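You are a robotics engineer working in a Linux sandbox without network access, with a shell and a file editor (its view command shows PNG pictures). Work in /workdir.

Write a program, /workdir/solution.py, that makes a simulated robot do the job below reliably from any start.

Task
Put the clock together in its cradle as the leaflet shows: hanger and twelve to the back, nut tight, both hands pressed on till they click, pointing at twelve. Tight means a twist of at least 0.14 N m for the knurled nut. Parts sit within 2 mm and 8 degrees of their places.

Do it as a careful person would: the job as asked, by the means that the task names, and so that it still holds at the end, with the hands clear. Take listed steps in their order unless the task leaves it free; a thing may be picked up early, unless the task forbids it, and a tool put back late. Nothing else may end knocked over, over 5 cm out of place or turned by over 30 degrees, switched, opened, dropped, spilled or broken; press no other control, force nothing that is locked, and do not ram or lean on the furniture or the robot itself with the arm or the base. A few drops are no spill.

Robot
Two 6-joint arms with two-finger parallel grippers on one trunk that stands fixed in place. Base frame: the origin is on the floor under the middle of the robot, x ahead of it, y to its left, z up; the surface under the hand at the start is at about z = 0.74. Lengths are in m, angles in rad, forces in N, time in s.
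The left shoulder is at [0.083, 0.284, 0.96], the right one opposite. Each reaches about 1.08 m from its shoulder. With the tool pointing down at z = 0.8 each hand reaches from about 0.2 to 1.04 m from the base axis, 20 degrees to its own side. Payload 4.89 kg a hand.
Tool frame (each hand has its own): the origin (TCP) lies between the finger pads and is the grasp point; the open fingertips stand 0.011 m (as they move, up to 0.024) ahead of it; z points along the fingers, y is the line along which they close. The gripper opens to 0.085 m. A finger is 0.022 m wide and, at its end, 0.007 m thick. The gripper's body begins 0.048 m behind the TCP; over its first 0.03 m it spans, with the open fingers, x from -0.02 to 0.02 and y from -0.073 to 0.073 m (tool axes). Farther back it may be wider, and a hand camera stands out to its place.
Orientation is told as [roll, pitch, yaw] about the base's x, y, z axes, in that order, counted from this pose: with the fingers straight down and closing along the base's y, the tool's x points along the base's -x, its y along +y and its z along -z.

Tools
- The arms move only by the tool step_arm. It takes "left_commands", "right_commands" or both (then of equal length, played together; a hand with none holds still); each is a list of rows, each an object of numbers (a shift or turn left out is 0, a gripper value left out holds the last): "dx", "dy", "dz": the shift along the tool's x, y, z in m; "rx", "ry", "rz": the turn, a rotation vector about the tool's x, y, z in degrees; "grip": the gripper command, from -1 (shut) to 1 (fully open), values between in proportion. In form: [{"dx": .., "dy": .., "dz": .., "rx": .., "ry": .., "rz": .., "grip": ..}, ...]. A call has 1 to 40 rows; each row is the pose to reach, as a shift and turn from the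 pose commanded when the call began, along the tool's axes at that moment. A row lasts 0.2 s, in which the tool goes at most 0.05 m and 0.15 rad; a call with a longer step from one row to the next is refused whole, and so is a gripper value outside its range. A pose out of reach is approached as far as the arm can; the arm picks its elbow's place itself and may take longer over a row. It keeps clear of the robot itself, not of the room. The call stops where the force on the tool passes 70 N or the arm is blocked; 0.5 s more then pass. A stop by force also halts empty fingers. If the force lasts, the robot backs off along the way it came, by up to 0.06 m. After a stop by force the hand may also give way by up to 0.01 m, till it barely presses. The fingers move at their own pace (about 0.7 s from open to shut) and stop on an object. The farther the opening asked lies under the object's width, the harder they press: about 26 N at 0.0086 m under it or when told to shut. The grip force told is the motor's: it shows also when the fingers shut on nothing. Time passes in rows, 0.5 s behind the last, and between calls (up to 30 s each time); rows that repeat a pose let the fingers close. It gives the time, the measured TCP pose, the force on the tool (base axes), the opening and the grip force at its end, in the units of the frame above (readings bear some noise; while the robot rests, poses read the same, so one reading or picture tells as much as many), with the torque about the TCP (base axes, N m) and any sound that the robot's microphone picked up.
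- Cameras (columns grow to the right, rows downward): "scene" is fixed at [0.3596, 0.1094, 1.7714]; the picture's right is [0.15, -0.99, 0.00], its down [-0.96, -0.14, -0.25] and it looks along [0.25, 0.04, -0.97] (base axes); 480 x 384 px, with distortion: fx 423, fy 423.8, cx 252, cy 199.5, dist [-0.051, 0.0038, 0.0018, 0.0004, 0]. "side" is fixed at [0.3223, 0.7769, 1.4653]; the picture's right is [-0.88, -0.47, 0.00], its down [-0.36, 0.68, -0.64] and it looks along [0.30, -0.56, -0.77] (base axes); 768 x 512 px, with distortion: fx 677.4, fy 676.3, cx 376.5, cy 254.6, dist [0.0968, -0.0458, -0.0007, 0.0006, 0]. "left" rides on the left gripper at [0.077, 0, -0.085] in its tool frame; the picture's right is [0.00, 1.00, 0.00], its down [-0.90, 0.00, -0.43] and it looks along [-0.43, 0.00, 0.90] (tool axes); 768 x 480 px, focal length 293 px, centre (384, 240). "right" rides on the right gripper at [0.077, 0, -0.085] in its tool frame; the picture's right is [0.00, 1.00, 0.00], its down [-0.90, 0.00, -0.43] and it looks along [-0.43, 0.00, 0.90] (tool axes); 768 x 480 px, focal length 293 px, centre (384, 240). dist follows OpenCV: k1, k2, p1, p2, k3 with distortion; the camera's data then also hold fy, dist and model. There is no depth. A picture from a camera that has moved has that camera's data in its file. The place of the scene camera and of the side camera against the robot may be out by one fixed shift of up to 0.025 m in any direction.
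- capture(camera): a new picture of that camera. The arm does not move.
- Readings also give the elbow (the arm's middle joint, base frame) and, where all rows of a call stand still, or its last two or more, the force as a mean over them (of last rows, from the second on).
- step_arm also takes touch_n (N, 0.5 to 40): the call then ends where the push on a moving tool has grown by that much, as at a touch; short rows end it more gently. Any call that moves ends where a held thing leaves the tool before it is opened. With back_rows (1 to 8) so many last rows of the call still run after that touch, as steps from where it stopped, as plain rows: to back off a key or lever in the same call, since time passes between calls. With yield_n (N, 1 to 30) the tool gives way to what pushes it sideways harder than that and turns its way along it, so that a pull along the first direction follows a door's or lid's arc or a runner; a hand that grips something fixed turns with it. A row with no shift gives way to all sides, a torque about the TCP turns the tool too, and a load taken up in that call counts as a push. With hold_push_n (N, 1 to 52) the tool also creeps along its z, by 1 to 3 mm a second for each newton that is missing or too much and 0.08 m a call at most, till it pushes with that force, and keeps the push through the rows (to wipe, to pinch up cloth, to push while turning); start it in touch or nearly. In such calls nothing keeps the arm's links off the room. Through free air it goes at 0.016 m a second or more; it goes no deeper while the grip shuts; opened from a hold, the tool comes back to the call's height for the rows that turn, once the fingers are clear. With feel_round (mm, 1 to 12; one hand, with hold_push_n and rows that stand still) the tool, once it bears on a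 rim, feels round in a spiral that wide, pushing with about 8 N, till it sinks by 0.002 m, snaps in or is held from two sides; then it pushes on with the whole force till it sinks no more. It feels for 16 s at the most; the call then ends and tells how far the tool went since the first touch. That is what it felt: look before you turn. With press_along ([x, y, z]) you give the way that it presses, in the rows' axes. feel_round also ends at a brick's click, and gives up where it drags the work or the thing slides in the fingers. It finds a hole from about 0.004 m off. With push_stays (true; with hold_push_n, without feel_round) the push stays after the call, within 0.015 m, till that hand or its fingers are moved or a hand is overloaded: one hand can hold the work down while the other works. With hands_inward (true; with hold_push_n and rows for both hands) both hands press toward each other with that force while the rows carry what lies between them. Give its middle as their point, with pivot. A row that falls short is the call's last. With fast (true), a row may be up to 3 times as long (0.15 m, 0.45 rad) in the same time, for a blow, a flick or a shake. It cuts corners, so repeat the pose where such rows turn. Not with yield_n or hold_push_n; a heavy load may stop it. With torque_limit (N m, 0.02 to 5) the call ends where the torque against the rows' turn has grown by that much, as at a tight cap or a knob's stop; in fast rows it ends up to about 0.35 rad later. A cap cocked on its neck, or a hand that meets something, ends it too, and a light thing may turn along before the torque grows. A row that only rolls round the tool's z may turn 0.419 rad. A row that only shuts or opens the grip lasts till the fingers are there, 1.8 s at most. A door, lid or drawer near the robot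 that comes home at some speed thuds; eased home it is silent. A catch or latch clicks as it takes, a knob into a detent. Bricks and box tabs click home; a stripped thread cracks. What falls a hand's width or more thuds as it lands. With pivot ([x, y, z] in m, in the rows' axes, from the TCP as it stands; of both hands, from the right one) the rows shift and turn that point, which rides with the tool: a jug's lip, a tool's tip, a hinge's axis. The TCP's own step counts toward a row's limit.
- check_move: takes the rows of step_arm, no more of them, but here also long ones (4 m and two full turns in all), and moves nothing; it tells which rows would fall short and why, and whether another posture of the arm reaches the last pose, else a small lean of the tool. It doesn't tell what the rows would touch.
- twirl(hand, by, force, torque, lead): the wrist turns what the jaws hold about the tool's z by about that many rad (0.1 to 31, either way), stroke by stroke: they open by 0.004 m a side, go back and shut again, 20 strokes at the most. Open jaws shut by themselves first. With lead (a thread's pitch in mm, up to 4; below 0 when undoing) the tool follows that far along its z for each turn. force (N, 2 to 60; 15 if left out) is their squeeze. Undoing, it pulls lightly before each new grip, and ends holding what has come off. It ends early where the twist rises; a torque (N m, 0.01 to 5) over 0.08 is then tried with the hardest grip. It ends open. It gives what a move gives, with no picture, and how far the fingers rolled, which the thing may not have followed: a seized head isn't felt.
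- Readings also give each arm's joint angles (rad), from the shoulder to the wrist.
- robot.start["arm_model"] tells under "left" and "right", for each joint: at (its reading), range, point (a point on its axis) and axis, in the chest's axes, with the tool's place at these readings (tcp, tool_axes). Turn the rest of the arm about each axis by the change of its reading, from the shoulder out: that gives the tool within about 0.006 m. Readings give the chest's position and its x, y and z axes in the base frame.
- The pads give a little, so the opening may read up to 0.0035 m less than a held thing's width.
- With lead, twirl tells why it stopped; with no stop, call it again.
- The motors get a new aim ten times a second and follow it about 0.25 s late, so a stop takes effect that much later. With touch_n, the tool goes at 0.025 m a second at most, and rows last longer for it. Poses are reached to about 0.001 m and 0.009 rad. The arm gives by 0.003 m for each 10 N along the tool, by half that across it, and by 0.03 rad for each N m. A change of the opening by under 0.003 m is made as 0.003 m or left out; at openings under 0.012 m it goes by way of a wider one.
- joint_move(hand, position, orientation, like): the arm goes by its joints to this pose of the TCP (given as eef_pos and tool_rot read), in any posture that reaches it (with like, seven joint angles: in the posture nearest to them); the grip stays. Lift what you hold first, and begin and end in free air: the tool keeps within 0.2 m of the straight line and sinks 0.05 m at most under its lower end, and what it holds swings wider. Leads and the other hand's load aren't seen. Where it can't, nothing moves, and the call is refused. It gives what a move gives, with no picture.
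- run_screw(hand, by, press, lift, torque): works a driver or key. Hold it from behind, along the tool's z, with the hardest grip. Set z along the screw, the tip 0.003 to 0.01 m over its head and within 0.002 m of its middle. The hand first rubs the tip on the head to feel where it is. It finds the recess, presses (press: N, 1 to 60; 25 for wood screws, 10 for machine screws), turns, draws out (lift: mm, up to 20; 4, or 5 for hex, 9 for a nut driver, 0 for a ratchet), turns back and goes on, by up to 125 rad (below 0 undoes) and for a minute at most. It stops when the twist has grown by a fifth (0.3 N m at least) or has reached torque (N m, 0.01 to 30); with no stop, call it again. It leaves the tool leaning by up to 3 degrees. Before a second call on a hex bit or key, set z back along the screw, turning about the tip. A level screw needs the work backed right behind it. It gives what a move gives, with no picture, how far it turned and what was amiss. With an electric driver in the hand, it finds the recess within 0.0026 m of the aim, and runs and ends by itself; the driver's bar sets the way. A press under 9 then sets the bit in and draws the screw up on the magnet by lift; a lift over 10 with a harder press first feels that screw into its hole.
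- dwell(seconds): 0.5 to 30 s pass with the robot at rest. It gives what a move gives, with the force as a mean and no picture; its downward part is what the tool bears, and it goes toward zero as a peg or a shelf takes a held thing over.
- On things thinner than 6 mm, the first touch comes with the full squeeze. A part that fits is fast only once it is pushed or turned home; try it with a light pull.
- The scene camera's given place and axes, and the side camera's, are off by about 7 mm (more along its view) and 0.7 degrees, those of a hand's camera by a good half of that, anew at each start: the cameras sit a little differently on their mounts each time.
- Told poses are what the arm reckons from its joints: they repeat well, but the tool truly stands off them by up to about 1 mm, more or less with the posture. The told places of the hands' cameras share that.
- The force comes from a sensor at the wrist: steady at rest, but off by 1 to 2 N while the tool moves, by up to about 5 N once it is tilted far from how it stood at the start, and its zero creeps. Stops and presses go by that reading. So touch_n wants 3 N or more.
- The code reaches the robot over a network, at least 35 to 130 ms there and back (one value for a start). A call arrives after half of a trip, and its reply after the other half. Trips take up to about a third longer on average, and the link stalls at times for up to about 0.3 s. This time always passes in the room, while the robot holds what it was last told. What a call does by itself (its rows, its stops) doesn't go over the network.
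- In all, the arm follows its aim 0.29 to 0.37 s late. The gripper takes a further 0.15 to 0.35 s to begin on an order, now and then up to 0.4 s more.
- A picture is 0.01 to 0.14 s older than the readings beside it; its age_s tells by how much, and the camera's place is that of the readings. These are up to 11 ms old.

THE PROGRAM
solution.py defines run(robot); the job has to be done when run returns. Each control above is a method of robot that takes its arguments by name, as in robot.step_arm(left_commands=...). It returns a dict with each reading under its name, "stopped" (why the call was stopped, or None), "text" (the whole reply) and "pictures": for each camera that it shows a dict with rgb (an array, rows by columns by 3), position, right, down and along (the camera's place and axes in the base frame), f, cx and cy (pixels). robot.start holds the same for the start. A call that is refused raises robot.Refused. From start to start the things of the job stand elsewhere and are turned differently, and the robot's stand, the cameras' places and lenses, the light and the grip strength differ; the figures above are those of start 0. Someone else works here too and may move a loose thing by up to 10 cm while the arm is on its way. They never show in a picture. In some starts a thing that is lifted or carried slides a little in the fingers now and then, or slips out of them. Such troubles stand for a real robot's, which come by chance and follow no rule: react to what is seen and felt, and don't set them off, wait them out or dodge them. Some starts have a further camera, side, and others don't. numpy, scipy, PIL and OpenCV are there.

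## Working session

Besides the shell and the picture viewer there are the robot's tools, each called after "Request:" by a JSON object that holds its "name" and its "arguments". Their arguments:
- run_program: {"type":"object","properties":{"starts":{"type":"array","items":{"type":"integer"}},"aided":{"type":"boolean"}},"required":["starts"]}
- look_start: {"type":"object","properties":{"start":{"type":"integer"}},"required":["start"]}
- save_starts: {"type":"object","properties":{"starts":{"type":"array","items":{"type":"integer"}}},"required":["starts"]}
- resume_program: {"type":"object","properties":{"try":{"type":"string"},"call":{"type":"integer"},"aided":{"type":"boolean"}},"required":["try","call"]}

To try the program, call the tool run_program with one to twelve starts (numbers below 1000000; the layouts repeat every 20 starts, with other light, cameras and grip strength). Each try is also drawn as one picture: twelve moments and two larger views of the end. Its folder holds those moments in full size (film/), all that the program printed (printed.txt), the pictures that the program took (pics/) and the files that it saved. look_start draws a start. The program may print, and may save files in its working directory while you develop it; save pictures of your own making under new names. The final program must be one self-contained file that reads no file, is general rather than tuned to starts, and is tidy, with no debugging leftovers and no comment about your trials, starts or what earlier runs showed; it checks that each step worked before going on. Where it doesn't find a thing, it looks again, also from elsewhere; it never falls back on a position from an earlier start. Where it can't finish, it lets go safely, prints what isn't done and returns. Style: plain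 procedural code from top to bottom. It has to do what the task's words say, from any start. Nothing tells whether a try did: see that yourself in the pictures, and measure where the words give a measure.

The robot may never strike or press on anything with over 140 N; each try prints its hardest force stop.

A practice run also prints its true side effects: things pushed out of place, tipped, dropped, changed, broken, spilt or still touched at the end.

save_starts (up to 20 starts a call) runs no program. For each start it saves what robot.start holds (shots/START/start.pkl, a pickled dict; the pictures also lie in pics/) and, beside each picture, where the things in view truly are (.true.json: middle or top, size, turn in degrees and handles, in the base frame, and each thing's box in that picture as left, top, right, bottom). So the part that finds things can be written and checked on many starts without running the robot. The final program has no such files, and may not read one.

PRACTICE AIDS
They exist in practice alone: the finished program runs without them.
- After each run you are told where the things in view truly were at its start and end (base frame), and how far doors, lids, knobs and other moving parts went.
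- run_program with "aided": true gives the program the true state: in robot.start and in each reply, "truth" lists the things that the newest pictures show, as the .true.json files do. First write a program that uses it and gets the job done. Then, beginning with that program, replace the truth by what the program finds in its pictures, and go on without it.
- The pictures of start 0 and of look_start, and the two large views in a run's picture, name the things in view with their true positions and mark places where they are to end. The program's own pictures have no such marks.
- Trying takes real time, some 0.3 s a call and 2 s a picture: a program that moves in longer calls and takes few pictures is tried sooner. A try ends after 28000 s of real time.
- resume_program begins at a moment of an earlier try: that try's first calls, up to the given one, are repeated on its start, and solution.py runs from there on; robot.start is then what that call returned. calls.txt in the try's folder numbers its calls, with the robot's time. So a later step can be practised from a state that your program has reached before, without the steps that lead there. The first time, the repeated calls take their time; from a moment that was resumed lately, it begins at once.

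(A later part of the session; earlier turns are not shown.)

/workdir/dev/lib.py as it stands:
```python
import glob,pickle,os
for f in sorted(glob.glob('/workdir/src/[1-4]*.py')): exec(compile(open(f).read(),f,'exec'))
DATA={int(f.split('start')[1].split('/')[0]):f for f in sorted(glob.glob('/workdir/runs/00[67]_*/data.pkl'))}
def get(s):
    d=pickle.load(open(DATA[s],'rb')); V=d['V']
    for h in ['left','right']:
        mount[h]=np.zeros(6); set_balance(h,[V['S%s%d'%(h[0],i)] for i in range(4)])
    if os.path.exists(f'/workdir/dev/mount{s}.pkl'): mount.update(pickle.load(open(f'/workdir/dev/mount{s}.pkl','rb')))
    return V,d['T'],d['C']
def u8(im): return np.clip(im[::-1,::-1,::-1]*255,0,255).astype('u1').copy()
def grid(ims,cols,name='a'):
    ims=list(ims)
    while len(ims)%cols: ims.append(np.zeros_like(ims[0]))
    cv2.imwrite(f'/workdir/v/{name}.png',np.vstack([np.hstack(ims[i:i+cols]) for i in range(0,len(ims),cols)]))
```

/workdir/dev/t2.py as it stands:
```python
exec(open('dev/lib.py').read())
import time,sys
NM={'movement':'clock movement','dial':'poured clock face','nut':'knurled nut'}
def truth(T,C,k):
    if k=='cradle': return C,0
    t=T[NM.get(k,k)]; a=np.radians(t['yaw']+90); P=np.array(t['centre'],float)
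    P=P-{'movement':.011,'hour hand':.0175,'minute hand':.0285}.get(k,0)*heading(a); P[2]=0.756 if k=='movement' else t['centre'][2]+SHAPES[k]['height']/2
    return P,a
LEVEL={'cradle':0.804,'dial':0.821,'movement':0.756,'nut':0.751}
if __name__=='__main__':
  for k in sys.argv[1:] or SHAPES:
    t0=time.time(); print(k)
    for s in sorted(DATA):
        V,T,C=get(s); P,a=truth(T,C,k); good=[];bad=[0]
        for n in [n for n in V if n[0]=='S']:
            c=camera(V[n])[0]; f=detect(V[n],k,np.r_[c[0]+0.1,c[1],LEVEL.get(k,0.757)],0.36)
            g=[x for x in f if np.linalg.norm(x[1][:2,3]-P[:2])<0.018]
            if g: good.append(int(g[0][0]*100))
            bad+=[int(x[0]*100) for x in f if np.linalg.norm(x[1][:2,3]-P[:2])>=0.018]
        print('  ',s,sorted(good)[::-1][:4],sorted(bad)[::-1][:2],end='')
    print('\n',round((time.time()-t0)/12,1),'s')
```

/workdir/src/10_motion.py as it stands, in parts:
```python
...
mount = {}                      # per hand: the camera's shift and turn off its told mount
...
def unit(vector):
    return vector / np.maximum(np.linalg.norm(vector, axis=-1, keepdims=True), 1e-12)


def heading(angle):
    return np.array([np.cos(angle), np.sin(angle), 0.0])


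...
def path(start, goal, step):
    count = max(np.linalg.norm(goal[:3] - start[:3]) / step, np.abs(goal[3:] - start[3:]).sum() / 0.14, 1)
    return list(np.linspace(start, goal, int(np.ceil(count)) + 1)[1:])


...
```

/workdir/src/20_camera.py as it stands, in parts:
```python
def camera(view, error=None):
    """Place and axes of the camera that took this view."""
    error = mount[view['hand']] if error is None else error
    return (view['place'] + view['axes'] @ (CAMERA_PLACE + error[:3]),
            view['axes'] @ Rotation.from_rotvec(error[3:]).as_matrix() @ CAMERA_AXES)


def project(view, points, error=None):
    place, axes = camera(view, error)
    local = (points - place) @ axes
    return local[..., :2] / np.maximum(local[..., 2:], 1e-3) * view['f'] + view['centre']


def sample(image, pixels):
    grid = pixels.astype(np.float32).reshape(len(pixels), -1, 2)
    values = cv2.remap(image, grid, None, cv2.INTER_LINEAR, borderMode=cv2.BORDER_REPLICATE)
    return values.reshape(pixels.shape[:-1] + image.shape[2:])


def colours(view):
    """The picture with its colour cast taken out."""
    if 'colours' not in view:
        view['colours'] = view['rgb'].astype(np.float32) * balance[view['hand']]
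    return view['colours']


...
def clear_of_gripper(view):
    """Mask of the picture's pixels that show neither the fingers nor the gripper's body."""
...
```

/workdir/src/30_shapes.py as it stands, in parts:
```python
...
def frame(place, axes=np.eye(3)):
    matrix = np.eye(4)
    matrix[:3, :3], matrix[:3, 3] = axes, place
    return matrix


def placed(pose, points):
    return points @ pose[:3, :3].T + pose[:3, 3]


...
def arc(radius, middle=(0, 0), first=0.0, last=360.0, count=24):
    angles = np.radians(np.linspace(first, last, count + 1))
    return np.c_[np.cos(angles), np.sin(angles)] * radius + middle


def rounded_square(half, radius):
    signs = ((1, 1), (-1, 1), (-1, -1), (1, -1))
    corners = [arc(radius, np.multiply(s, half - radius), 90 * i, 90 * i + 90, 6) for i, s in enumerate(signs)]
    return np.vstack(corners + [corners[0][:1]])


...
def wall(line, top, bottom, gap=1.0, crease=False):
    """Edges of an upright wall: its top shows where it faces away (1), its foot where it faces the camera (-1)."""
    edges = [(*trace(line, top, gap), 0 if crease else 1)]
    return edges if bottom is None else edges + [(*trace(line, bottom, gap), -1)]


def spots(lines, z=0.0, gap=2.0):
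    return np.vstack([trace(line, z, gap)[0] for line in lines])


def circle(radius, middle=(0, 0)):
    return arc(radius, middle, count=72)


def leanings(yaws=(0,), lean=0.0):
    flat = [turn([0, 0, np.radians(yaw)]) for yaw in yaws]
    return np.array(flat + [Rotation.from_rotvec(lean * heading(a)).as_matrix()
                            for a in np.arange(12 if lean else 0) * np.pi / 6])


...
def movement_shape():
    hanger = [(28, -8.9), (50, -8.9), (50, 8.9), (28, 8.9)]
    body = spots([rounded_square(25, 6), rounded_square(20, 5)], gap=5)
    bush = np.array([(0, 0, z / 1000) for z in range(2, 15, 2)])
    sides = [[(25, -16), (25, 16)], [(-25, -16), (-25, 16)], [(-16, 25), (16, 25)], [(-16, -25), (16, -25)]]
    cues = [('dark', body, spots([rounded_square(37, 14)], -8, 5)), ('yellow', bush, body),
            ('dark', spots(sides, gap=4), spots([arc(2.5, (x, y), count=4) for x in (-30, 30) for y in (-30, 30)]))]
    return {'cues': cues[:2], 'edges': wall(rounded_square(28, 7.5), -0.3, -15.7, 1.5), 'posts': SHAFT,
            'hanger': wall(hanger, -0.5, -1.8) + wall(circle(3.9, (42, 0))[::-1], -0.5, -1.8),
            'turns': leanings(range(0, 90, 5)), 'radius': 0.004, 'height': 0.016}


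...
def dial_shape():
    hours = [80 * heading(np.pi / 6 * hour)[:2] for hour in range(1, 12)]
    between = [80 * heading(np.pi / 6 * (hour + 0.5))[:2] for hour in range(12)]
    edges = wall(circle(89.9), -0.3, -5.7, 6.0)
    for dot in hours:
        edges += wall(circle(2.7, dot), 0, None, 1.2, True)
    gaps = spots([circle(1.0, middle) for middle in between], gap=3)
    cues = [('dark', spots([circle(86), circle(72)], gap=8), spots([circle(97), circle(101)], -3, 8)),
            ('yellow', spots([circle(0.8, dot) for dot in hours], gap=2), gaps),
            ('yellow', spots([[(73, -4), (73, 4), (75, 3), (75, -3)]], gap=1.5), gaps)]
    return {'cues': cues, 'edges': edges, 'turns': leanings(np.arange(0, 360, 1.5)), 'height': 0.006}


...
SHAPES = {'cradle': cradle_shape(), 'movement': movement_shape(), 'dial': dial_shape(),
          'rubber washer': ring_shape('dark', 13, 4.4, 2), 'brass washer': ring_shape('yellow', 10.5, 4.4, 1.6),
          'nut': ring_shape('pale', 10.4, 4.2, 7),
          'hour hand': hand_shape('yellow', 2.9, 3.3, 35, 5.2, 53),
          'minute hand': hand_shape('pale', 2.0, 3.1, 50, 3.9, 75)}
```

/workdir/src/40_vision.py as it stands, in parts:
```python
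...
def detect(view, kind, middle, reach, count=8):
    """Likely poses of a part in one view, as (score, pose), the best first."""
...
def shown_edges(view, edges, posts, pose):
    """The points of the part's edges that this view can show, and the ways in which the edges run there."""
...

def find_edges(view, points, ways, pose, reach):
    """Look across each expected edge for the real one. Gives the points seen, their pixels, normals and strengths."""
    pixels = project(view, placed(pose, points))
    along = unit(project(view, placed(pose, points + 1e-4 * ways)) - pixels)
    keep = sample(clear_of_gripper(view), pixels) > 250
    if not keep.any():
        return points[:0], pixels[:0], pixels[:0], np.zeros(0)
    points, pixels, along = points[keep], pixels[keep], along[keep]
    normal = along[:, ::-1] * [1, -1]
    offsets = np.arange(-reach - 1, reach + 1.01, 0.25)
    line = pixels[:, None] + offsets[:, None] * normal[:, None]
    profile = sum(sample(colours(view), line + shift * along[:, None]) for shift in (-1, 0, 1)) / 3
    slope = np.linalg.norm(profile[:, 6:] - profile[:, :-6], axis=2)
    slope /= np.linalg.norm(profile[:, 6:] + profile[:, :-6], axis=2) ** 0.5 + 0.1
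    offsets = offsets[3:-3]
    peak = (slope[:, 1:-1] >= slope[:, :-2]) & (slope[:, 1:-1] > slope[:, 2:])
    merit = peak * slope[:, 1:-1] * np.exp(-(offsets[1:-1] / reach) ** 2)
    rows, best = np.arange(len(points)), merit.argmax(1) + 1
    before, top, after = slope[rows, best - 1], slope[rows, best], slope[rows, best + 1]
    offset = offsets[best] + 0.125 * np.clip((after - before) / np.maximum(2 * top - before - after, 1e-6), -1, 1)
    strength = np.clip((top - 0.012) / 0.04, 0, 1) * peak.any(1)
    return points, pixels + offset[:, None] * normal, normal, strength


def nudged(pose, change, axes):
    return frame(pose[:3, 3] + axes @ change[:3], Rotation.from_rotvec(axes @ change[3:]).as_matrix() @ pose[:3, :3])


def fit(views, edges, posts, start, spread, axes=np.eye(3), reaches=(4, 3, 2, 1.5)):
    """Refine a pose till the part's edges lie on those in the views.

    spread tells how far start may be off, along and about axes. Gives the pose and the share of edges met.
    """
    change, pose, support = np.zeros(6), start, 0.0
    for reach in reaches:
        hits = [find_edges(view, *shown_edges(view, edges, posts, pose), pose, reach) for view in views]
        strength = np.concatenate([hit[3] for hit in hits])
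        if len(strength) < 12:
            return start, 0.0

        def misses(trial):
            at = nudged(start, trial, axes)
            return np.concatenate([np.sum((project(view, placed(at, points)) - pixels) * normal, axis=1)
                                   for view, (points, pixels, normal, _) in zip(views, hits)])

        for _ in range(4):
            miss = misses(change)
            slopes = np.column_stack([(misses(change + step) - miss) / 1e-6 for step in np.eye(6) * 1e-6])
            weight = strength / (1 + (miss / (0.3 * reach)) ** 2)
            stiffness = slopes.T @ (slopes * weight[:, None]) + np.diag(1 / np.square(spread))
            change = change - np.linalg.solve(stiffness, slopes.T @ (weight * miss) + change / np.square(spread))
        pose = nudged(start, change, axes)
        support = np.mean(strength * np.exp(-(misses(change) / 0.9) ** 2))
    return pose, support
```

View /workdir/v/a.png

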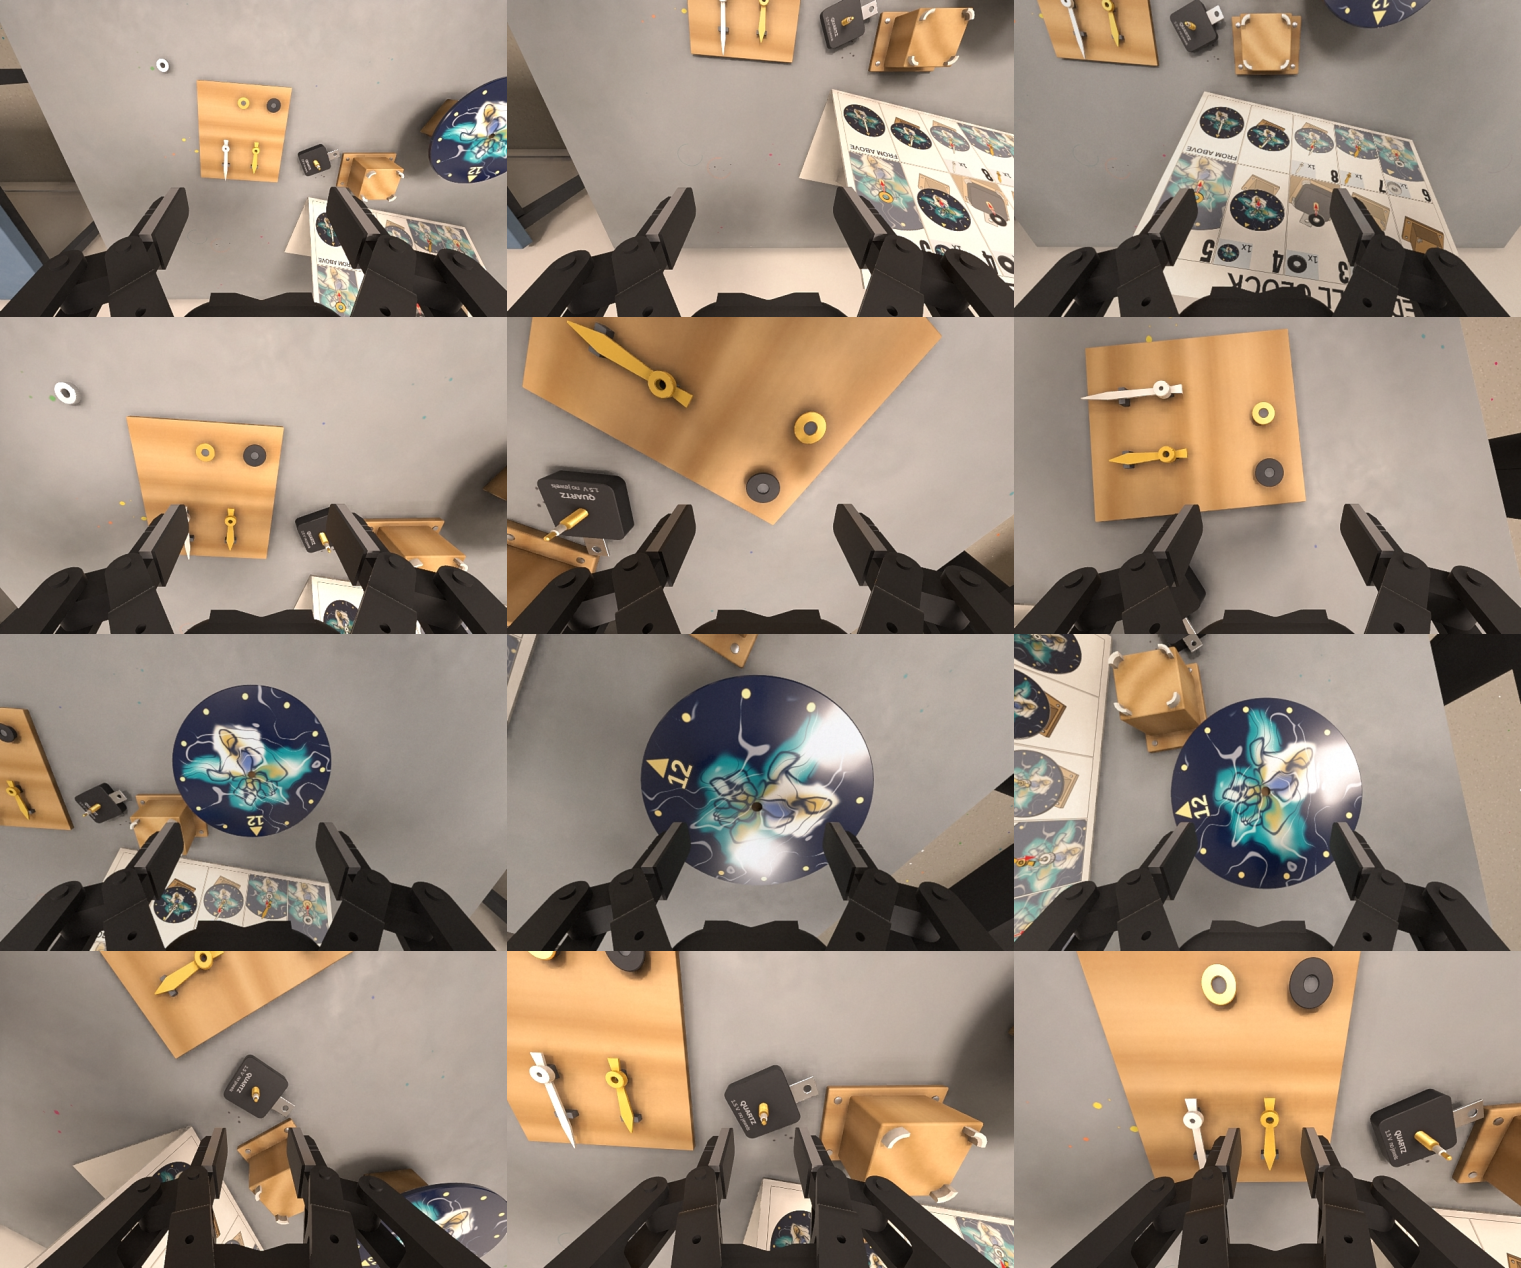

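```bash
cd /workdir; python3 - <<'E'
import re
s=open('src/30_shapes.py').read()
s=s.replace('''    sides = [[(25, -16), (25, 16)], [(-25, -16), (-25, 16)], [(-16, 25), (16, 25)], [(-16, -25), (16, -25)]]
    cues = [('dark', body, spots([rounded_square(37, 14)], -8, 5)), ('yellow', bush, body),
            ('dark', spots(sides, gap=4), spots([arc(2.5, (x, y), count=4) for x in (-30, 30) for y in (-30, 30)]))]
    return {'cues': cues[:2],''','''    cues = [('dark', body, spots([rounded_square(37, 14)], -8, 5)), ('yellow', bush, body)]
    return {'cues': cues,''')
s=s.replace('''    cues = [('dark', spots([circle(86), circle(72)], gap=8), spots([circle(97), circle(101)], -3, 8)),
            ('yellow', spots([circle(0.8, dot) for dot in hours], gap=2), gaps),
            ('yellow', spots([[(73, -4), (73, 4), (75, 3), (75, -3)]], gap=1.5), gaps)]
    return {'cues': cues, 'edges': edges, 'turns': leanings(np.arange(0, 360, 1.5)), 'height': 0.006}''','''    cues = [('dark', spots([circle(86), circle(74)], gap=8), spots([circle(96), circle(100)], -3, 8))]
    marks = [('yellow', spots([circle(0.8, dot) for dot in hours], gap=2), gaps),
             ('yellow', spots([[(73, -4), (73, 4), (75, 3), (75, -3)]], gap=1.5), gaps)]
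    return {'cues': cues, 'marks': marks, 'rim': edges[:2], 'edges': edges, 'turns': leanings(), 'height': 0.006}''')
open('src/30_shapes.py','w').write(s)
E
cat > dev/t4.py <<'E'
exec(open('dev/lib.py').read())
exec(open('dev/t2.py').read().split("if __name__")[0].split("\n",1)[1])
def draw(view,edges,posts,pose,half=40,z=6,at=None):
    p,w=shown_edges(view,edges,posts,pose); px=project(view,placed(pose,p)); c=np.round(project(view,(pose[:3,3] if at is None else at)[None])[0]).astype(int)
    im=cv2.getRectSubPix(view['rgb'],(2*half+1,2*half+1),tuple(map(float,c)))[:,:,::-1]
    im=cv2.resize(im,None,fx=z,fy=z,interpolation=cv2.INTER_CUBIC)
    for q in px:
        u=((q-c+half+.5)*z-.5).round().astype(int)
        if 0<=u[0]<im.shape[1] and 0<=u[1]<im.shape[0]: im[u[1],u[0]]=(0,0,255); im[max(u[1]-1,0),u[0]]=(0,0,255)
    return im
FLAT=[.003,.003,1e-5,1e-4,1e-4,1e-4]
def calibrate(hand,views,kind,guess):
    sh=SHAPES[kind]; edges=sh.get('rim',sh['edges'])
    mount[hand]=np.zeros(6); x=np.r_[np.zeros(6),guess]
    for rnd in range(3):
        px=[];vs=[];sup=[]
        for v in views:
            if rnd==0:
                f=detect(v,kind,guess,0.02,2)
                if not f or f[0][0]<0.4: continue
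                start=frame(f[0][1][:3,3])
            else: start=frame(x[6:])
            pose,s=fit([v],edges,[],start,FLAT,reaches=(4,3,2,1.5) if rnd==0 else (2,1.5))
            px.append(project(v,pose[None,:3,3])[0]); vs.append(v); sup.append(s)
        def res(x): return np.r_[np.concatenate([(project(v,x[None,6:],x[:6])[0]-p)/0.2 for v,p in zip(vs,px)]),x[:3]/0.004,x[3:6]/0.008]
        r=least_squares(res,x,loss='soft_l1',x_scale=0.001); x=r.x; mount[hand]=x[:6]
        for v in views: v.pop('clear',None)
    return x[6:],np.abs(res(x)[:-6]*.2),sup
if __name__=='__main__':
  np.set_printoptions(precision=2,suppress=True,linewidth=200)
  for s in sorted(DATA):
    if os.path.exists(f'dev/mount{s}.pkl'): os.remove(f'dev/mount{s}.pkl')
    V,T,C=get(s)
    for h,k in (('right','rubber washer'),('left','dial')):
        P,a=truth(T,C,k); t0=time.time()
        x,r,sup=calibrate(h,[V['K%s%d'%(h[0],i)] for i in range(10)],k,P+[.003,-.003,0])
        print(s,h,mount[h]*1000,(x-P)*1000,len(sup),'rms %.2f max %.2f sup %.2f t %.1f'%(np.sqrt((r**2).mean()),r.max(),min(sup),time.time()-t0))
    pickle.dump(dict(mount),open(f'dev/mount{s}.pkl','wb'))
E
python3 dev/t4.py
```

```text
0 right [-4.16 -1.3  -0.26 -1.96 20.14  1.5 ] [ 0.41  0.04 -2.53] 10 rms 0.37 max 1.16 sup 0.34 t 0.4Traceback (most recent call last):
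  File "/workdir/dev/t4.py", line 36, in <module>
    x,r,sup=calibrate(h,[V['K%s%d'%(h[0],i)] for i in range(10)],k,P+[.003,-.003,0])
            ~~~~~~~~~^^^^^^^^^^^^^^^^^^^^^^^^^^^^^^^^^^^^^^^^^^^^^^^^^^^^^^^^^^^^^^^
  File "/workdir/dev/t4.py", line 26, in calibrate
    r=least_squares(res,x,loss='soft_l1',x_scale=0.001); x=r.x; mount[hand]=x[:6]
    return func(*args, **kwargs)
    vector_fun = VectorFunction(
        fun_wrapped,
    ...<6 lines>...
        workers=workers
    )
    self._update_fun()
    ~~~~~~~~~~~~~~~~^^
    self.f = self.fun_wrapped(xp_copy(self.x))
             ~~~~~~~~~~~~~~~~^^^^^^^^^^^^^^^^^
    return np.atleast_1d(self.fun(x))
                         ~~~~~~~~^^^
    return self.f(x, *self.args, **self.kwargs)
           ~~~~~~^^^^^^^^^^^^^^^^^^^^^^^^^^^^^^
  File "/workdir/dev/t4.py", line 25, in res
    def res(x): return np.r_[np.concatenate([(project(v,x[None,6:],x[:6])[0]-p)/0.2 for v,p in zip(vs,px)]),x[:3]/0.004,x[3:6]/0.008]
                             ~~~~~~~~~~~~~~^^^^^^^^^^^^^^^^^^^^^^^^^^^^^^^^^^^^^^^^^^^^^^^^^^^^^^^^^^^^^^^^
ValueError: need at least one array to concatenate
```

```bash
cd /workdir; cat > dev/t5.py <<'E'
exec(open('dev/t4.py').read().split("if __name__=='__main__':\n  np")[0])
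import sys
s=int(sys.argv[1])
V,T,C=get(s); k='rubber washer'; P,a=truth(T,C,k); ims=[]
vs=[V['Kr%d'%i] for i in range(10)]
x,r,sup=calibrate('right',vs,k,P+[.003,-.003,0]); print(r.round(2),np.round(sup,2))
for v in vs: ims.append(draw(v,SHAPES[k]['edges'],[],frame(x),30,5))
grid(ims,5)
P,a=truth(T,C,'dial')
for i in range(10): print([(round(f[0],2),((f[1][:3,3]-P)*1000).round()) for f in detect(V['Kl%d'%i],'dial',P,0.12,2)])
E
python3 dev/t5.py 0
```

```text
[0.01 0.18 0.01 0.02 0.16 1.16 0.14 0.18 0.06 0.07 0.12 0.13 0.03 0.28
 0.02 1.09 0.02 0.01 0.12 0.01] [0.86 0.95 0.36 0.95 0.34 0.36 0.95 0.49 0.96 0.34]
[(np.float32(0.86), array([-3.,  2.,  0.])), (np.float32(0.13), array([124., -14.,   0.]))]
[(np.float32(0.48), array([-2., -3.,  0.])), (np.float32(0.18), array([124.,  -5.,   0.]))]
[(np.float32(0.12), array([-127.,  -43.,    0.])), (np.float32(0.11), array([-124.,  -50.,    0.]))]
[(np.float32(0.56), array([-2., -3.,  0.])), (np.float32(0.15), array([124.,  -7.,   0.]))]
[(np.float32(0.57), array([-3., -4.,  0.])), (np.float32(0.12), array([-25., 127.,   0.]))]
[(np.float32(0.64), array([-4.,  2.,  0.])), (np.float32(0.11), array([-120.,  -65.,    0.]))]
[(np.float32(0.61), array([-3.,  2.,  0.]))]
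[(np.float32(0.72), array([-3.,  3.,  0.])), (np.float32(0.13), array([-127.,  -22.,    0.]))]
[(np.float32(0.61), array([1., 4., 0.])), (np.float32(0.09), array([-128.,  -40.,    0.]))]
[(np.float32(0.46), array([4., 3., 0.])), (np.float32(0.03), array([-124.,   12.,    0.]))]
```

View /workdir/v/a.png

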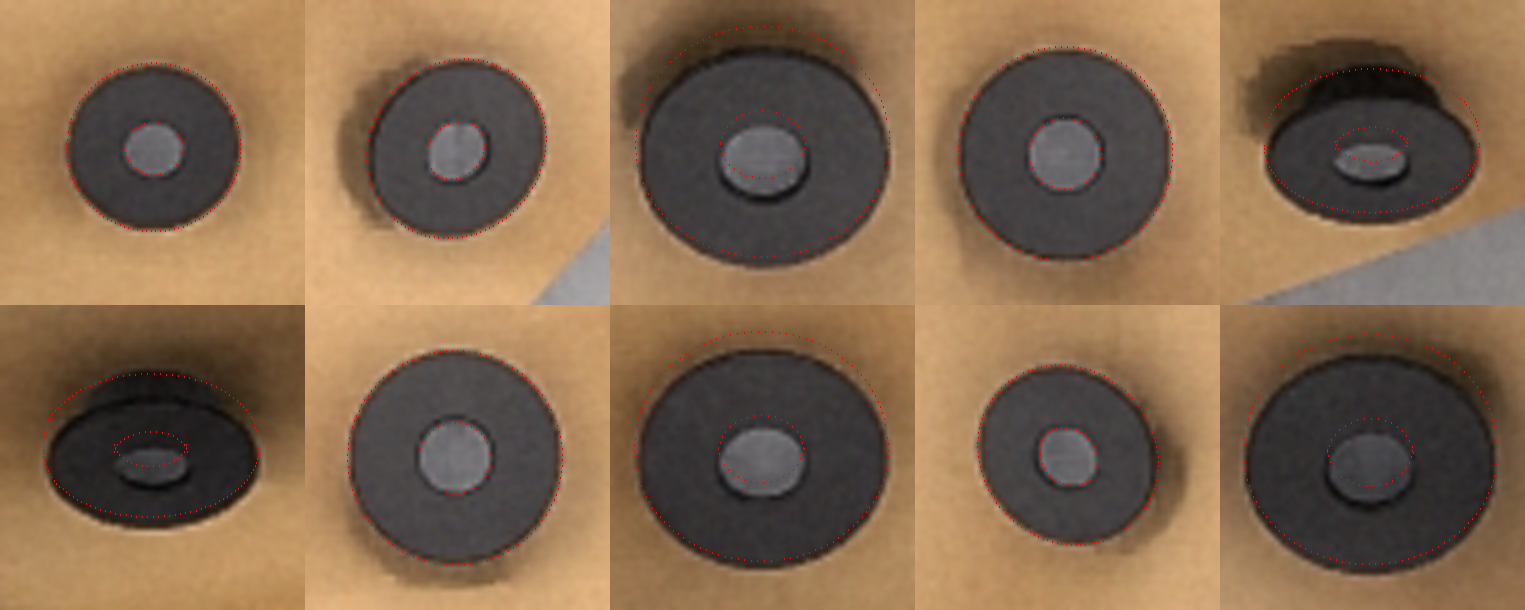

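```bash
cd /workdir; python3 - <<'E'
s=open('src/40_vision.py').read()
a=s.index('def find_edges'); b=s.index('def nudged')
s=s[:a]+'''def drawn_edges(view, edges, posts, pose):
    """The part's edge points that no finger hides, with their pixels and their normals in the picture."""
    points, ways = shown_edges(view, edges, posts, pose)
    pixels = project(view, placed(pose, points))
    along = unit(project(view, placed(pose, points + 1e-4 * ways)) - pixels)
    keep = sample(clear_of_gripper(view), pixels) > 250
    return points[keep], pixels[keep], along[keep, ::-1] * [1, -1]


def contrast(view, pixels, normal):
    """How much the colour changes across these pixels."""
    if 'smooth' not in view:
        view['smooth'] = cv2.GaussianBlur(colours(view), (0, 0), 0.6)
    ahead, behind = (sample(view['smooth'], pixels + side * normal) for side in (0.75, -0.75))
    return np.linalg.norm(ahead - behind, axis=-1) / (np.linalg.norm(ahead + behind, axis=-1) ** 0.5 + 0.1)


def snap(views, edges, posts, pose, reach, step=0.0004):
    """Shift a pose within the part's plane to where its edges meet the most contrast."""
    for _ in range(2):
        steps = np.arange(-int(reach / step), int(reach / step) + 1) * step
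        shifts = np.array([(x, y, 0) for x in steps for y in steps])
        score = np.zeros(len(shifts))
        for view in views:
            points, _, normal = drawn_edges(view, edges, posts, pose)
            if len(points):
                every = len(points) // 150 + 1
                pixels = project(view, placed(pose, points[::every] + shifts[:, None]))
                score += np.tanh(contrast(view, pixels, normal[::every]) / 0.08).mean(1)
        pose = pose @ frame(shifts[score.argmax()] * score.any())
        reach, step = step, step / 2
    return pose


def find_edges(view, edges, posts, pose, reach):
    """Look across each expected edge for the real one. Gives the points seen, their pixels, normals and strengths."""
    points, pixels, normal = drawn_edges(view, edges, posts, pose)
    if not len(points):
        return points, pixels, normal, np.zeros(0)
    offsets = np.arange(-reach - 0.25, reach + 0.26, 0.25)
    slope = contrast(view, pixels[:, None] + offsets[:, None] * normal[:, None], normal[:, None])
    peak = (slope[:, 1:-1] >= slope[:, :-2]) & (slope[:, 1:-1] > slope[:, 2:])
    merit = peak * slope[:, 1:-1] * np.exp(-(offsets[1:-1] / reach) ** 2)
    rows, best = np.arange(len(points)), merit.argmax(1) + 1
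    before, top, after = slope[rows, best - 1], slope[rows, best], slope[rows, best + 1]
    offset = offsets[best] + 0.125 * np.clip((after - before) / np.maximum(2 * top - before - after, 1e-6), -1, 1)
    strength = np.clip((top - 0.012) / 0.04, 0, 1) * peak.any(1)
    return points, pixels + offset[:, None] * normal, normal, strength


'''+s[b:]
s=s.replace("find_edges(view, *shown_edges(view, edges, posts, pose), pose, reach)","find_edges(view, edges, posts, pose, reach)")
open('src/40_vision.py','w').write(s)
s=open('dev/t4.py').read()
a=s.index("            if rnd==0:"); b=s.index("            px.append")
s=s[:a]+'''            start=snap([v],edges,[],frame(x[6:]),0.012 if rnd==0 else 0.002,0.0006 if rnd==0 else 0.0004)
            pose,s=fit([v],edges,[],start,FLAT,reaches=(2,1.5))
'''+s[b:]
open('dev/t4.py','w').write(s)
E
python3 dev/t4.py
```

```text
0 right [ 0.95 -1.52 -1.39 -3.26 -3.08  1.56] [ 0.42  0.1  -0.29] 10 rms 0.15 max 0.37 sup 0.76 t 0.4
0 left [-2.76 -2.7   3.71 -1.59 -5.72 -4.1 ] [1.68 1.17 0.72] 10 rms 1.76 max 5.16 sup 0.21 t 0.5
1 right [-3.32 -1.7   0.73  0.42 -5.8   5.85] [ 0.61 -0.22 -0.52] 10 rms 0.13 max 0.34 sup 0.79 t 0.3
1 left [ 13.    -7.35  -1.53 -29.95 -63.9  -27.12] [ 0.28 -2.28 -4.35] 10 rms 2.65 max 5.98 sup 0.25 t 0.4
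2 right [ 2.47  0.19 -2.24  2.2  -5.87 10.81] [-0.41 -0.22 -0.92] 10 rms 0.12 max 0.27 sup 0.74 t 0.3
2 left [-1.52 -3.61  1.32 -3.78  3.95  8.15] [-0.2  -0.34 -0.86] 10 rms 0.15 max 0.28 sup 0.77 t 0.4
4 right [-4.17 -1.65 -1.45 -2.65 -5.66  3.29] [-0.33 -0.25 -1.02] 10 rms 0.30 max 0.83 sup 0.77 t 0.3
4 left [-0.83 -2.64  1.89 -4.67 -4.92 -3.82] [ 0.46  0.18 -0.58] 10 rms 0.21 max 0.46 sup 0.76 t 0.3
7 right [ -5.11  -1.16   1.77   4.73 -10.61  -0.32] [ 0.6   0.04 -0.28] 10 rms 0.19 max 0.55 sup 0.83 t 0.4
7 left [ 13.01  -7.13 -31.09 -23.7  -30.64 -39.68] [-1.33 -1.5  15.19] 10 rms 1.45 max 3.86 sup 0.14 t 0.4
9 right [-2.35 -2.42 -5.1   5.58 -8.02  1.29] [-0.07  0.18 -0.25] 10 rms 0.25 max 0.62 sup 0.79 t 0.4
9 left [-2.97  2.49  5.72  3.52 14.97 -4.16] [ 0.27  0.75 -2.77] 10 rms 0.65 max 1.62 sup 0.37 t 0.4
10 right [-2.59 -1.74 -2.29 -3.16 -6.37 -8.03] [-0.45 -0.42 -0.53] 10 rms 0.14 max 0.32 sup 0.67 t 0.4
10 left [-6.66  3.52 19.38 -1.75 21.13 22.34] [ 1.45  1.53 -6.82] 10 rms 2.91 max 7.09 sup 0.02 t 0.5
11 right [-2.64  1.7   0.11 -3.9  -7.67 -1.93] [ 0.16 -0.08 -0.4 ] 10 rms 0.18 max 0.58 sup 0.64 t 0.4
11 left [ 19.13  -2.63   1.3   -3.55 -97.82   7.39] [-0.31 -0.17  2.73] 10 rms 1.85 max 3.55 sup 0.11 t 0.4
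14 right [ 0.5  -1.36 -5.14  0.55 -1.04  4.3 ] [-0.89 -0.04 -1.08] 10 rms 0.24 max 0.66 sup 0.67 t 0.4
14 left [ 0.76 -0.32  0.76  6.4  -4.31  6.94] [ 0.04 -0.35 -0.36] 10 rms 0.32 max 0.90 sup 0.44 t 0.4
16 right [ 0.01 -1.81 -0.92 -5.82 -6.55 -8.1 ] [0.84 0.09 0.07] 10 rms 0.11 max 0.32 sup 0.75 t 0.4
16 left [ 2.32  0.99  6.68  4.19 -4.64 23.1 ] [ 0.65  0.77 -1.39] 10 rms 1.78 max 5.54 sup 0.16 t 0.4
18 right [ 4.89  1.1  -5.84  1.05 -4.75 -0.24] [ 0.54 -0.4  -0.15] 10 rms 0.19 max 0.52 sup 0.82 t 0.4
18 left [-14.3    7.19   8.05  28.57  72.89  15.07] [-0.93 -0.17 -5.47] 10 rms 1.42 max 4.37 sup 0.22 t 0.4
19 right [ 0.1   0.21  4.48 -4.51 -9.52  0.82] [-0.19  0.07 -0.28] 10 rms 0.22 max 0.67 sup 0.85 t 0.4
19 left [ -1.17 -13.99  -3.87 -61.57  -4.94  -1.41] [ 0.53 -1.73  2.15] 10 rms 2.64 max 6.46 sup 0.18 t 0.4
```

```bash
cd /workdir; cat > src/45_calibrate.py <<'E'


def calibrate(hand, views, edges, guesses):
    """Work out how the camera sits on its mount from many views of a few small round things.

    Gives whether the views agree.
    """
    mount[hand] = np.zeros(6)
    state = np.r_[mount[hand], np.ravel(guesses)]
    for reach in (0.012, 0.002, 0.001):
        sightings = []
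        for view in views:
            for index, place in enumerate(state[6:].reshape(-1, 3)):
                pose = snap([view], edges, [], frame(place), reach, 0.0005)
                pose, support = fit([view], edges, [], pose, [0.003] * 2 + [1e-5] * 4, reaches=(2, 1.5))
                if support > 0.5:
                    sightings.append((view, index, project(view, pose[:3, 3])))
        if len({id(view) for view, _, _ in sightings}) < 0.75 * len(views):
            return False

        def misses(trial):
            places = trial[6:].reshape(-1, 3)
            seen = [(project(view, places[index], trial[:6]) - pixel) / 0.25 for view, index, pixel in sightings]
            return np.r_[np.ravel(seen), trial[:3] / 0.004, trial[3:6] / 0.008, (places - guesses).ravel() / 0.02]

        state = least_squares(misses, state, loss='soft_l1', x_scale=0.001).x
        mount[hand] = state[:6]
        for view in views:
            view.pop('clear', None)
    DEBUG.append((state,misses(state)[:2*len(sightings)]*.25))
    return np.median(np.abs(misses(state)[:2 * len(sightings)])) < 1.5
E
python3 - <<'E'
s=open('/workdir/src/30_shapes.py').read()
s=s.replace("'marks': marks, 'rim': edges[:2], 'edges': edges,","'marks': marks, 'edges': edges,")
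open('/workdir/src/30_shapes.py','w').write(s)
s=open('/workdir/dev/t4.py').read()
a=s.index("FLAT=")
s=s[:a]+'''DEBUG=[]
if __name__=='__main__':
  np.set_printoptions(precision=2,suppress=True,linewidth=200)
  for s in sorted(DATA):
    if os.path.exists(f'dev/mount{s}.pkl'): os.remove(f'dev/mount{s}.pkl')
    V,T,C=get(s)
    for h,k in (('right','rubber washer'),('left','dial')):
        P,a=truth(T,C,k); t0=time.time()
        G=np.array([P] if h=='right' else [P+0.08*heading(a+np.pi/6*i) for i in (1,3,5,7,9,11)])
        ok=calibrate(h,[V['K%s%d'%(h[0],i)] for i in range(10)],SHAPES[k]['edges'] if h=='right' else wall(circle(2.7),0,None,0.5,True),G+[.003,-.003,0])
        x,r=DEBUG[-1]
        print(s,h,ok,mount[h]*1000,np.median(x[6:].reshape(-1,3)-G,0)*1000,len(r)//2,'rms %.2f max %.2f t %.1f'%(np.sqrt((r**2).mean()),np.abs(r).max(),time.time()-t0))
    pickle.dump(dict(mount),open(f'dev/mount{s}.pkl','wb'))
'''
open('/workdir/dev/t4.py','w').write(s)
E
python3 dev/t4.py
```

```text
0 right True [ 0.9  -1.51 -1.37 -3.23 -2.84  1.58] [ 0.42  0.1  -0.3 ] 10 rms 0.15 max 0.36 t 0.4
0 left True [-0.02 -1.8  -3.87  1.16 -3.22  5.87] [0.33 0.02 0.35] 55 rms 0.20 max 0.66 t 1.5
1 right True [-3.34 -1.71  0.73  0.43 -5.7   5.71] [ 0.61 -0.22 -0.53] 10 rms 0.13 max 0.33 t 0.4
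1 left True [-0.68  3.4  -3.22  4.83 -1.63  3.49] [ 0.05 -0.08 -0.02] 59 rms 0.23 max 0.71 t 1.6
2 right True [ 2.39  0.17 -2.2   2.17 -5.56 10.6 ] [-0.41 -0.22 -0.92] 10 rms 0.13 max 0.29 t 0.4
2 left True [-1.72 -3.68  1.45 -3.7   5.24  7.29] [-0.21 -0.35 -0.31] 52 rms 0.14 max 0.40 t 1.5
4 right True [-4.3  -1.66 -1.44 -2.68 -5.05  3.24] [-0.33 -0.25 -0.99] 10 rms 0.30 max 0.78 t 0.4
4 left True [-0.97 -2.51  1.65 -3.74 -3.83 -4.57] [0.39 0.15 0.09] 60 rms 0.23 max 0.74 t 1.6
7 right True [ -5.13  -1.17   1.73   4.7  -10.47  -0.37] [ 0.6   0.04 -0.25] 10 rms 0.19 max 0.52 t 0.4
7 left True [-4.16  1.98  7.37 -1.   -1.76  3.93] [0.02 0.12 0.13] 60 rms 0.19 max 0.51 t 1.6
9 right False [0. 0. 0. 0. 0. 0.] [ 59.94 635.11  64.13] 60 rms 0.19 max 0.51 t 0.3
9 left True [-0.82  1.75  5.22 -1.52  3.09 -3.11] [ 0.22  0.58 -0.08] 57 rms 0.52 max 2.57 t 1.4
10 right True [-2.64 -1.7  -2.29 -2.97 -6.14 -7.93] [-0.45 -0.43 -0.51] 10 rms 0.14 max 0.30 t 0.4
10 left True [ 6.99  2.42 -6.35 -3.12 -6.15  7.63] [-0.43  0.13 -0.3 ] 51 rms 0.20 max 0.59 t 1.3
11 right True [-2.66  1.73  0.1  -3.77 -7.54 -1.85] [ 0.16 -0.08 -0.39] 10 rms 0.18 max 0.58 t 0.4
11 left True [-0.91 -1.58  7.01 -0.6   0.96  3.81] [ 0.1   0.21 -0.32] 59 rms 0.20 max 0.56 t 1.5
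14 right False [0. 0. 0. 0. 0. 0.] [ 18.2  527.24  63.68] 59 rms 0.20 max 0.56 t 0.2
14 left True [ 0.84 -0.34  0.19  5.31 -5.82  7.28] [ 0.1  -0.3   0.18] 56 rms 0.21 max 0.81 t 1.5
16 right True [-0.01 -1.78 -0.91 -5.7  -6.5  -7.85] [0.84 0.09 0.07] 10 rms 0.11 max 0.32 t 0.4
16 left True [ 2.61 -0.33 -1.01 -4.21 -5.04  6.09] [ 0.42  0.7  -0.06] 58 rms 0.16 max 0.49 t 1.6
18 right False [0. 0. 0. 0. 0. 0.] [  6.38 407.77  63.94] 58 rms 0.16 max 0.49 t 0.3
18 left True [0.63 1.36 3.59 5.01 1.35 0.48] [-0.68 -0.16 -0.45] 56 rms 0.17 max 0.62 t 1.5
19 right True [ 0.04  0.21  4.5  -4.55 -9.22  0.87] [-0.19  0.07 -0.28] 10 rms 0.22 max 0.67 t 0.4
19 left True [-3.09 -0.57  6.55 -2.58 -1.4  -8.9 ] [-0.41 -0.4   0.36] 55 rms 0.26 max 0.84 t 1.5
```

```bash
cd /workdir; python3 - <<'E'
s=open('src/45_calibrate.py').read()
s=s.replace("[0.003] * 2 + [1e-5] * 4","[0.003] * 3 + [1e-5] * 3").replace("reaches=(2, 1.5))","reaches=(3, 2, 1.5))")
open('src/45_calibrate.py','w').write(s)
E
python3 dev/t4.py | grep right
cat > dev/t6.py <<'E'
exec(open('dev/t4.py').read().split("if __name__=='__main__':\n  np")[0])
ims=[]
for k in ['hour hand','nut']:
  for s in sorted(DATA):
    V,T,C=get(s); P,a=truth(T,C,k); bad=[]
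    for n in [n for n in V if n[0]=='S']:
        c=camera(V[n])[0]; f=detect(V[n],k,np.r_[c[0]+0.1,c[1],LEVEL.get(k,0.757)],0.36)
        bad+=[(x[0],n,x[1]) for x in f if np.linalg.norm(x[1][:2,3]-P[:2])>=0.008]
    b=max(bad,key=lambda x:x[0]); im=draw(V[b[1]],SHAPES[k]['edges'],[],b[2],40,3); cv2.putText(im,'%d %.2f'%(s,b[0]),(3,15),0,.5,(255,0,0)); ims.append(im)
grid(ims,6)
E
python3 dev/t6.py
```

```text
0 right True [ 0.87 -1.5  -1.36 -3.27 -2.72  1.79] [ 0.41  0.11 -0.32] 10 rms 0.16 max 0.38 t 0.5
1 right True [-3.35 -1.71  0.75  0.37 -5.68  5.7 ] [ 0.6  -0.22 -0.55] 10 rms 0.12 max 0.29 t 0.4
2 right True [ 2.38  0.17 -2.23  2.13 -5.52 10.69] [-0.42 -0.21 -0.91] 10 rms 0.13 max 0.27 t 0.4
4 right True [-4.29 -1.66 -1.43 -2.67 -5.13  3.23] [-0.33 -0.25 -0.99] 10 rms 0.29 max 0.77 t 0.4
7 right True [ -5.13  -1.17   1.76   4.68 -10.51  -0.4 ] [ 0.6   0.04 -0.28] 10 rms 0.19 max 0.52 t 0.4
9 right True [-2.39 -2.48 -5.05  5.41 -7.89  0.98] [-0.07  0.17 -0.25] 10 rms 0.24 max 0.59 t 0.4
10 right True [-2.62 -1.72 -2.36 -3.1  -6.2  -7.9 ] [-0.46 -0.42 -0.52] 10 rms 0.14 max 0.26 t 0.4
11 right True [-2.64  1.73  0.08 -3.74 -7.57 -2.17] [ 0.12 -0.1  -0.49] 10 rms 0.18 max 0.49 t 0.4
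14 right True [ 0.49 -1.39 -5.12  0.38 -1.08  4.28] [-0.9  -0.03 -1.13] 10 rms 0.26 max 0.76 t 0.4
16 right True [-0.16 -1.79 -0.9  -5.86 -5.81 -7.75] [0.83 0.1  0.03] 10 rms 0.12 max 0.36 t 0.4
18 right True [ 4.8   1.1  -5.81  0.99 -4.37 -0.21] [ 0.53 -0.4  -0.17] 10 rms 0.19 max 0.51 t 0.4
19 right True [ 0.06  0.2   4.52 -4.57 -9.31  0.8 ] [-0.2   0.07 -0.3 ] 10 rms 0.22 max 0.66 t 0.4
```

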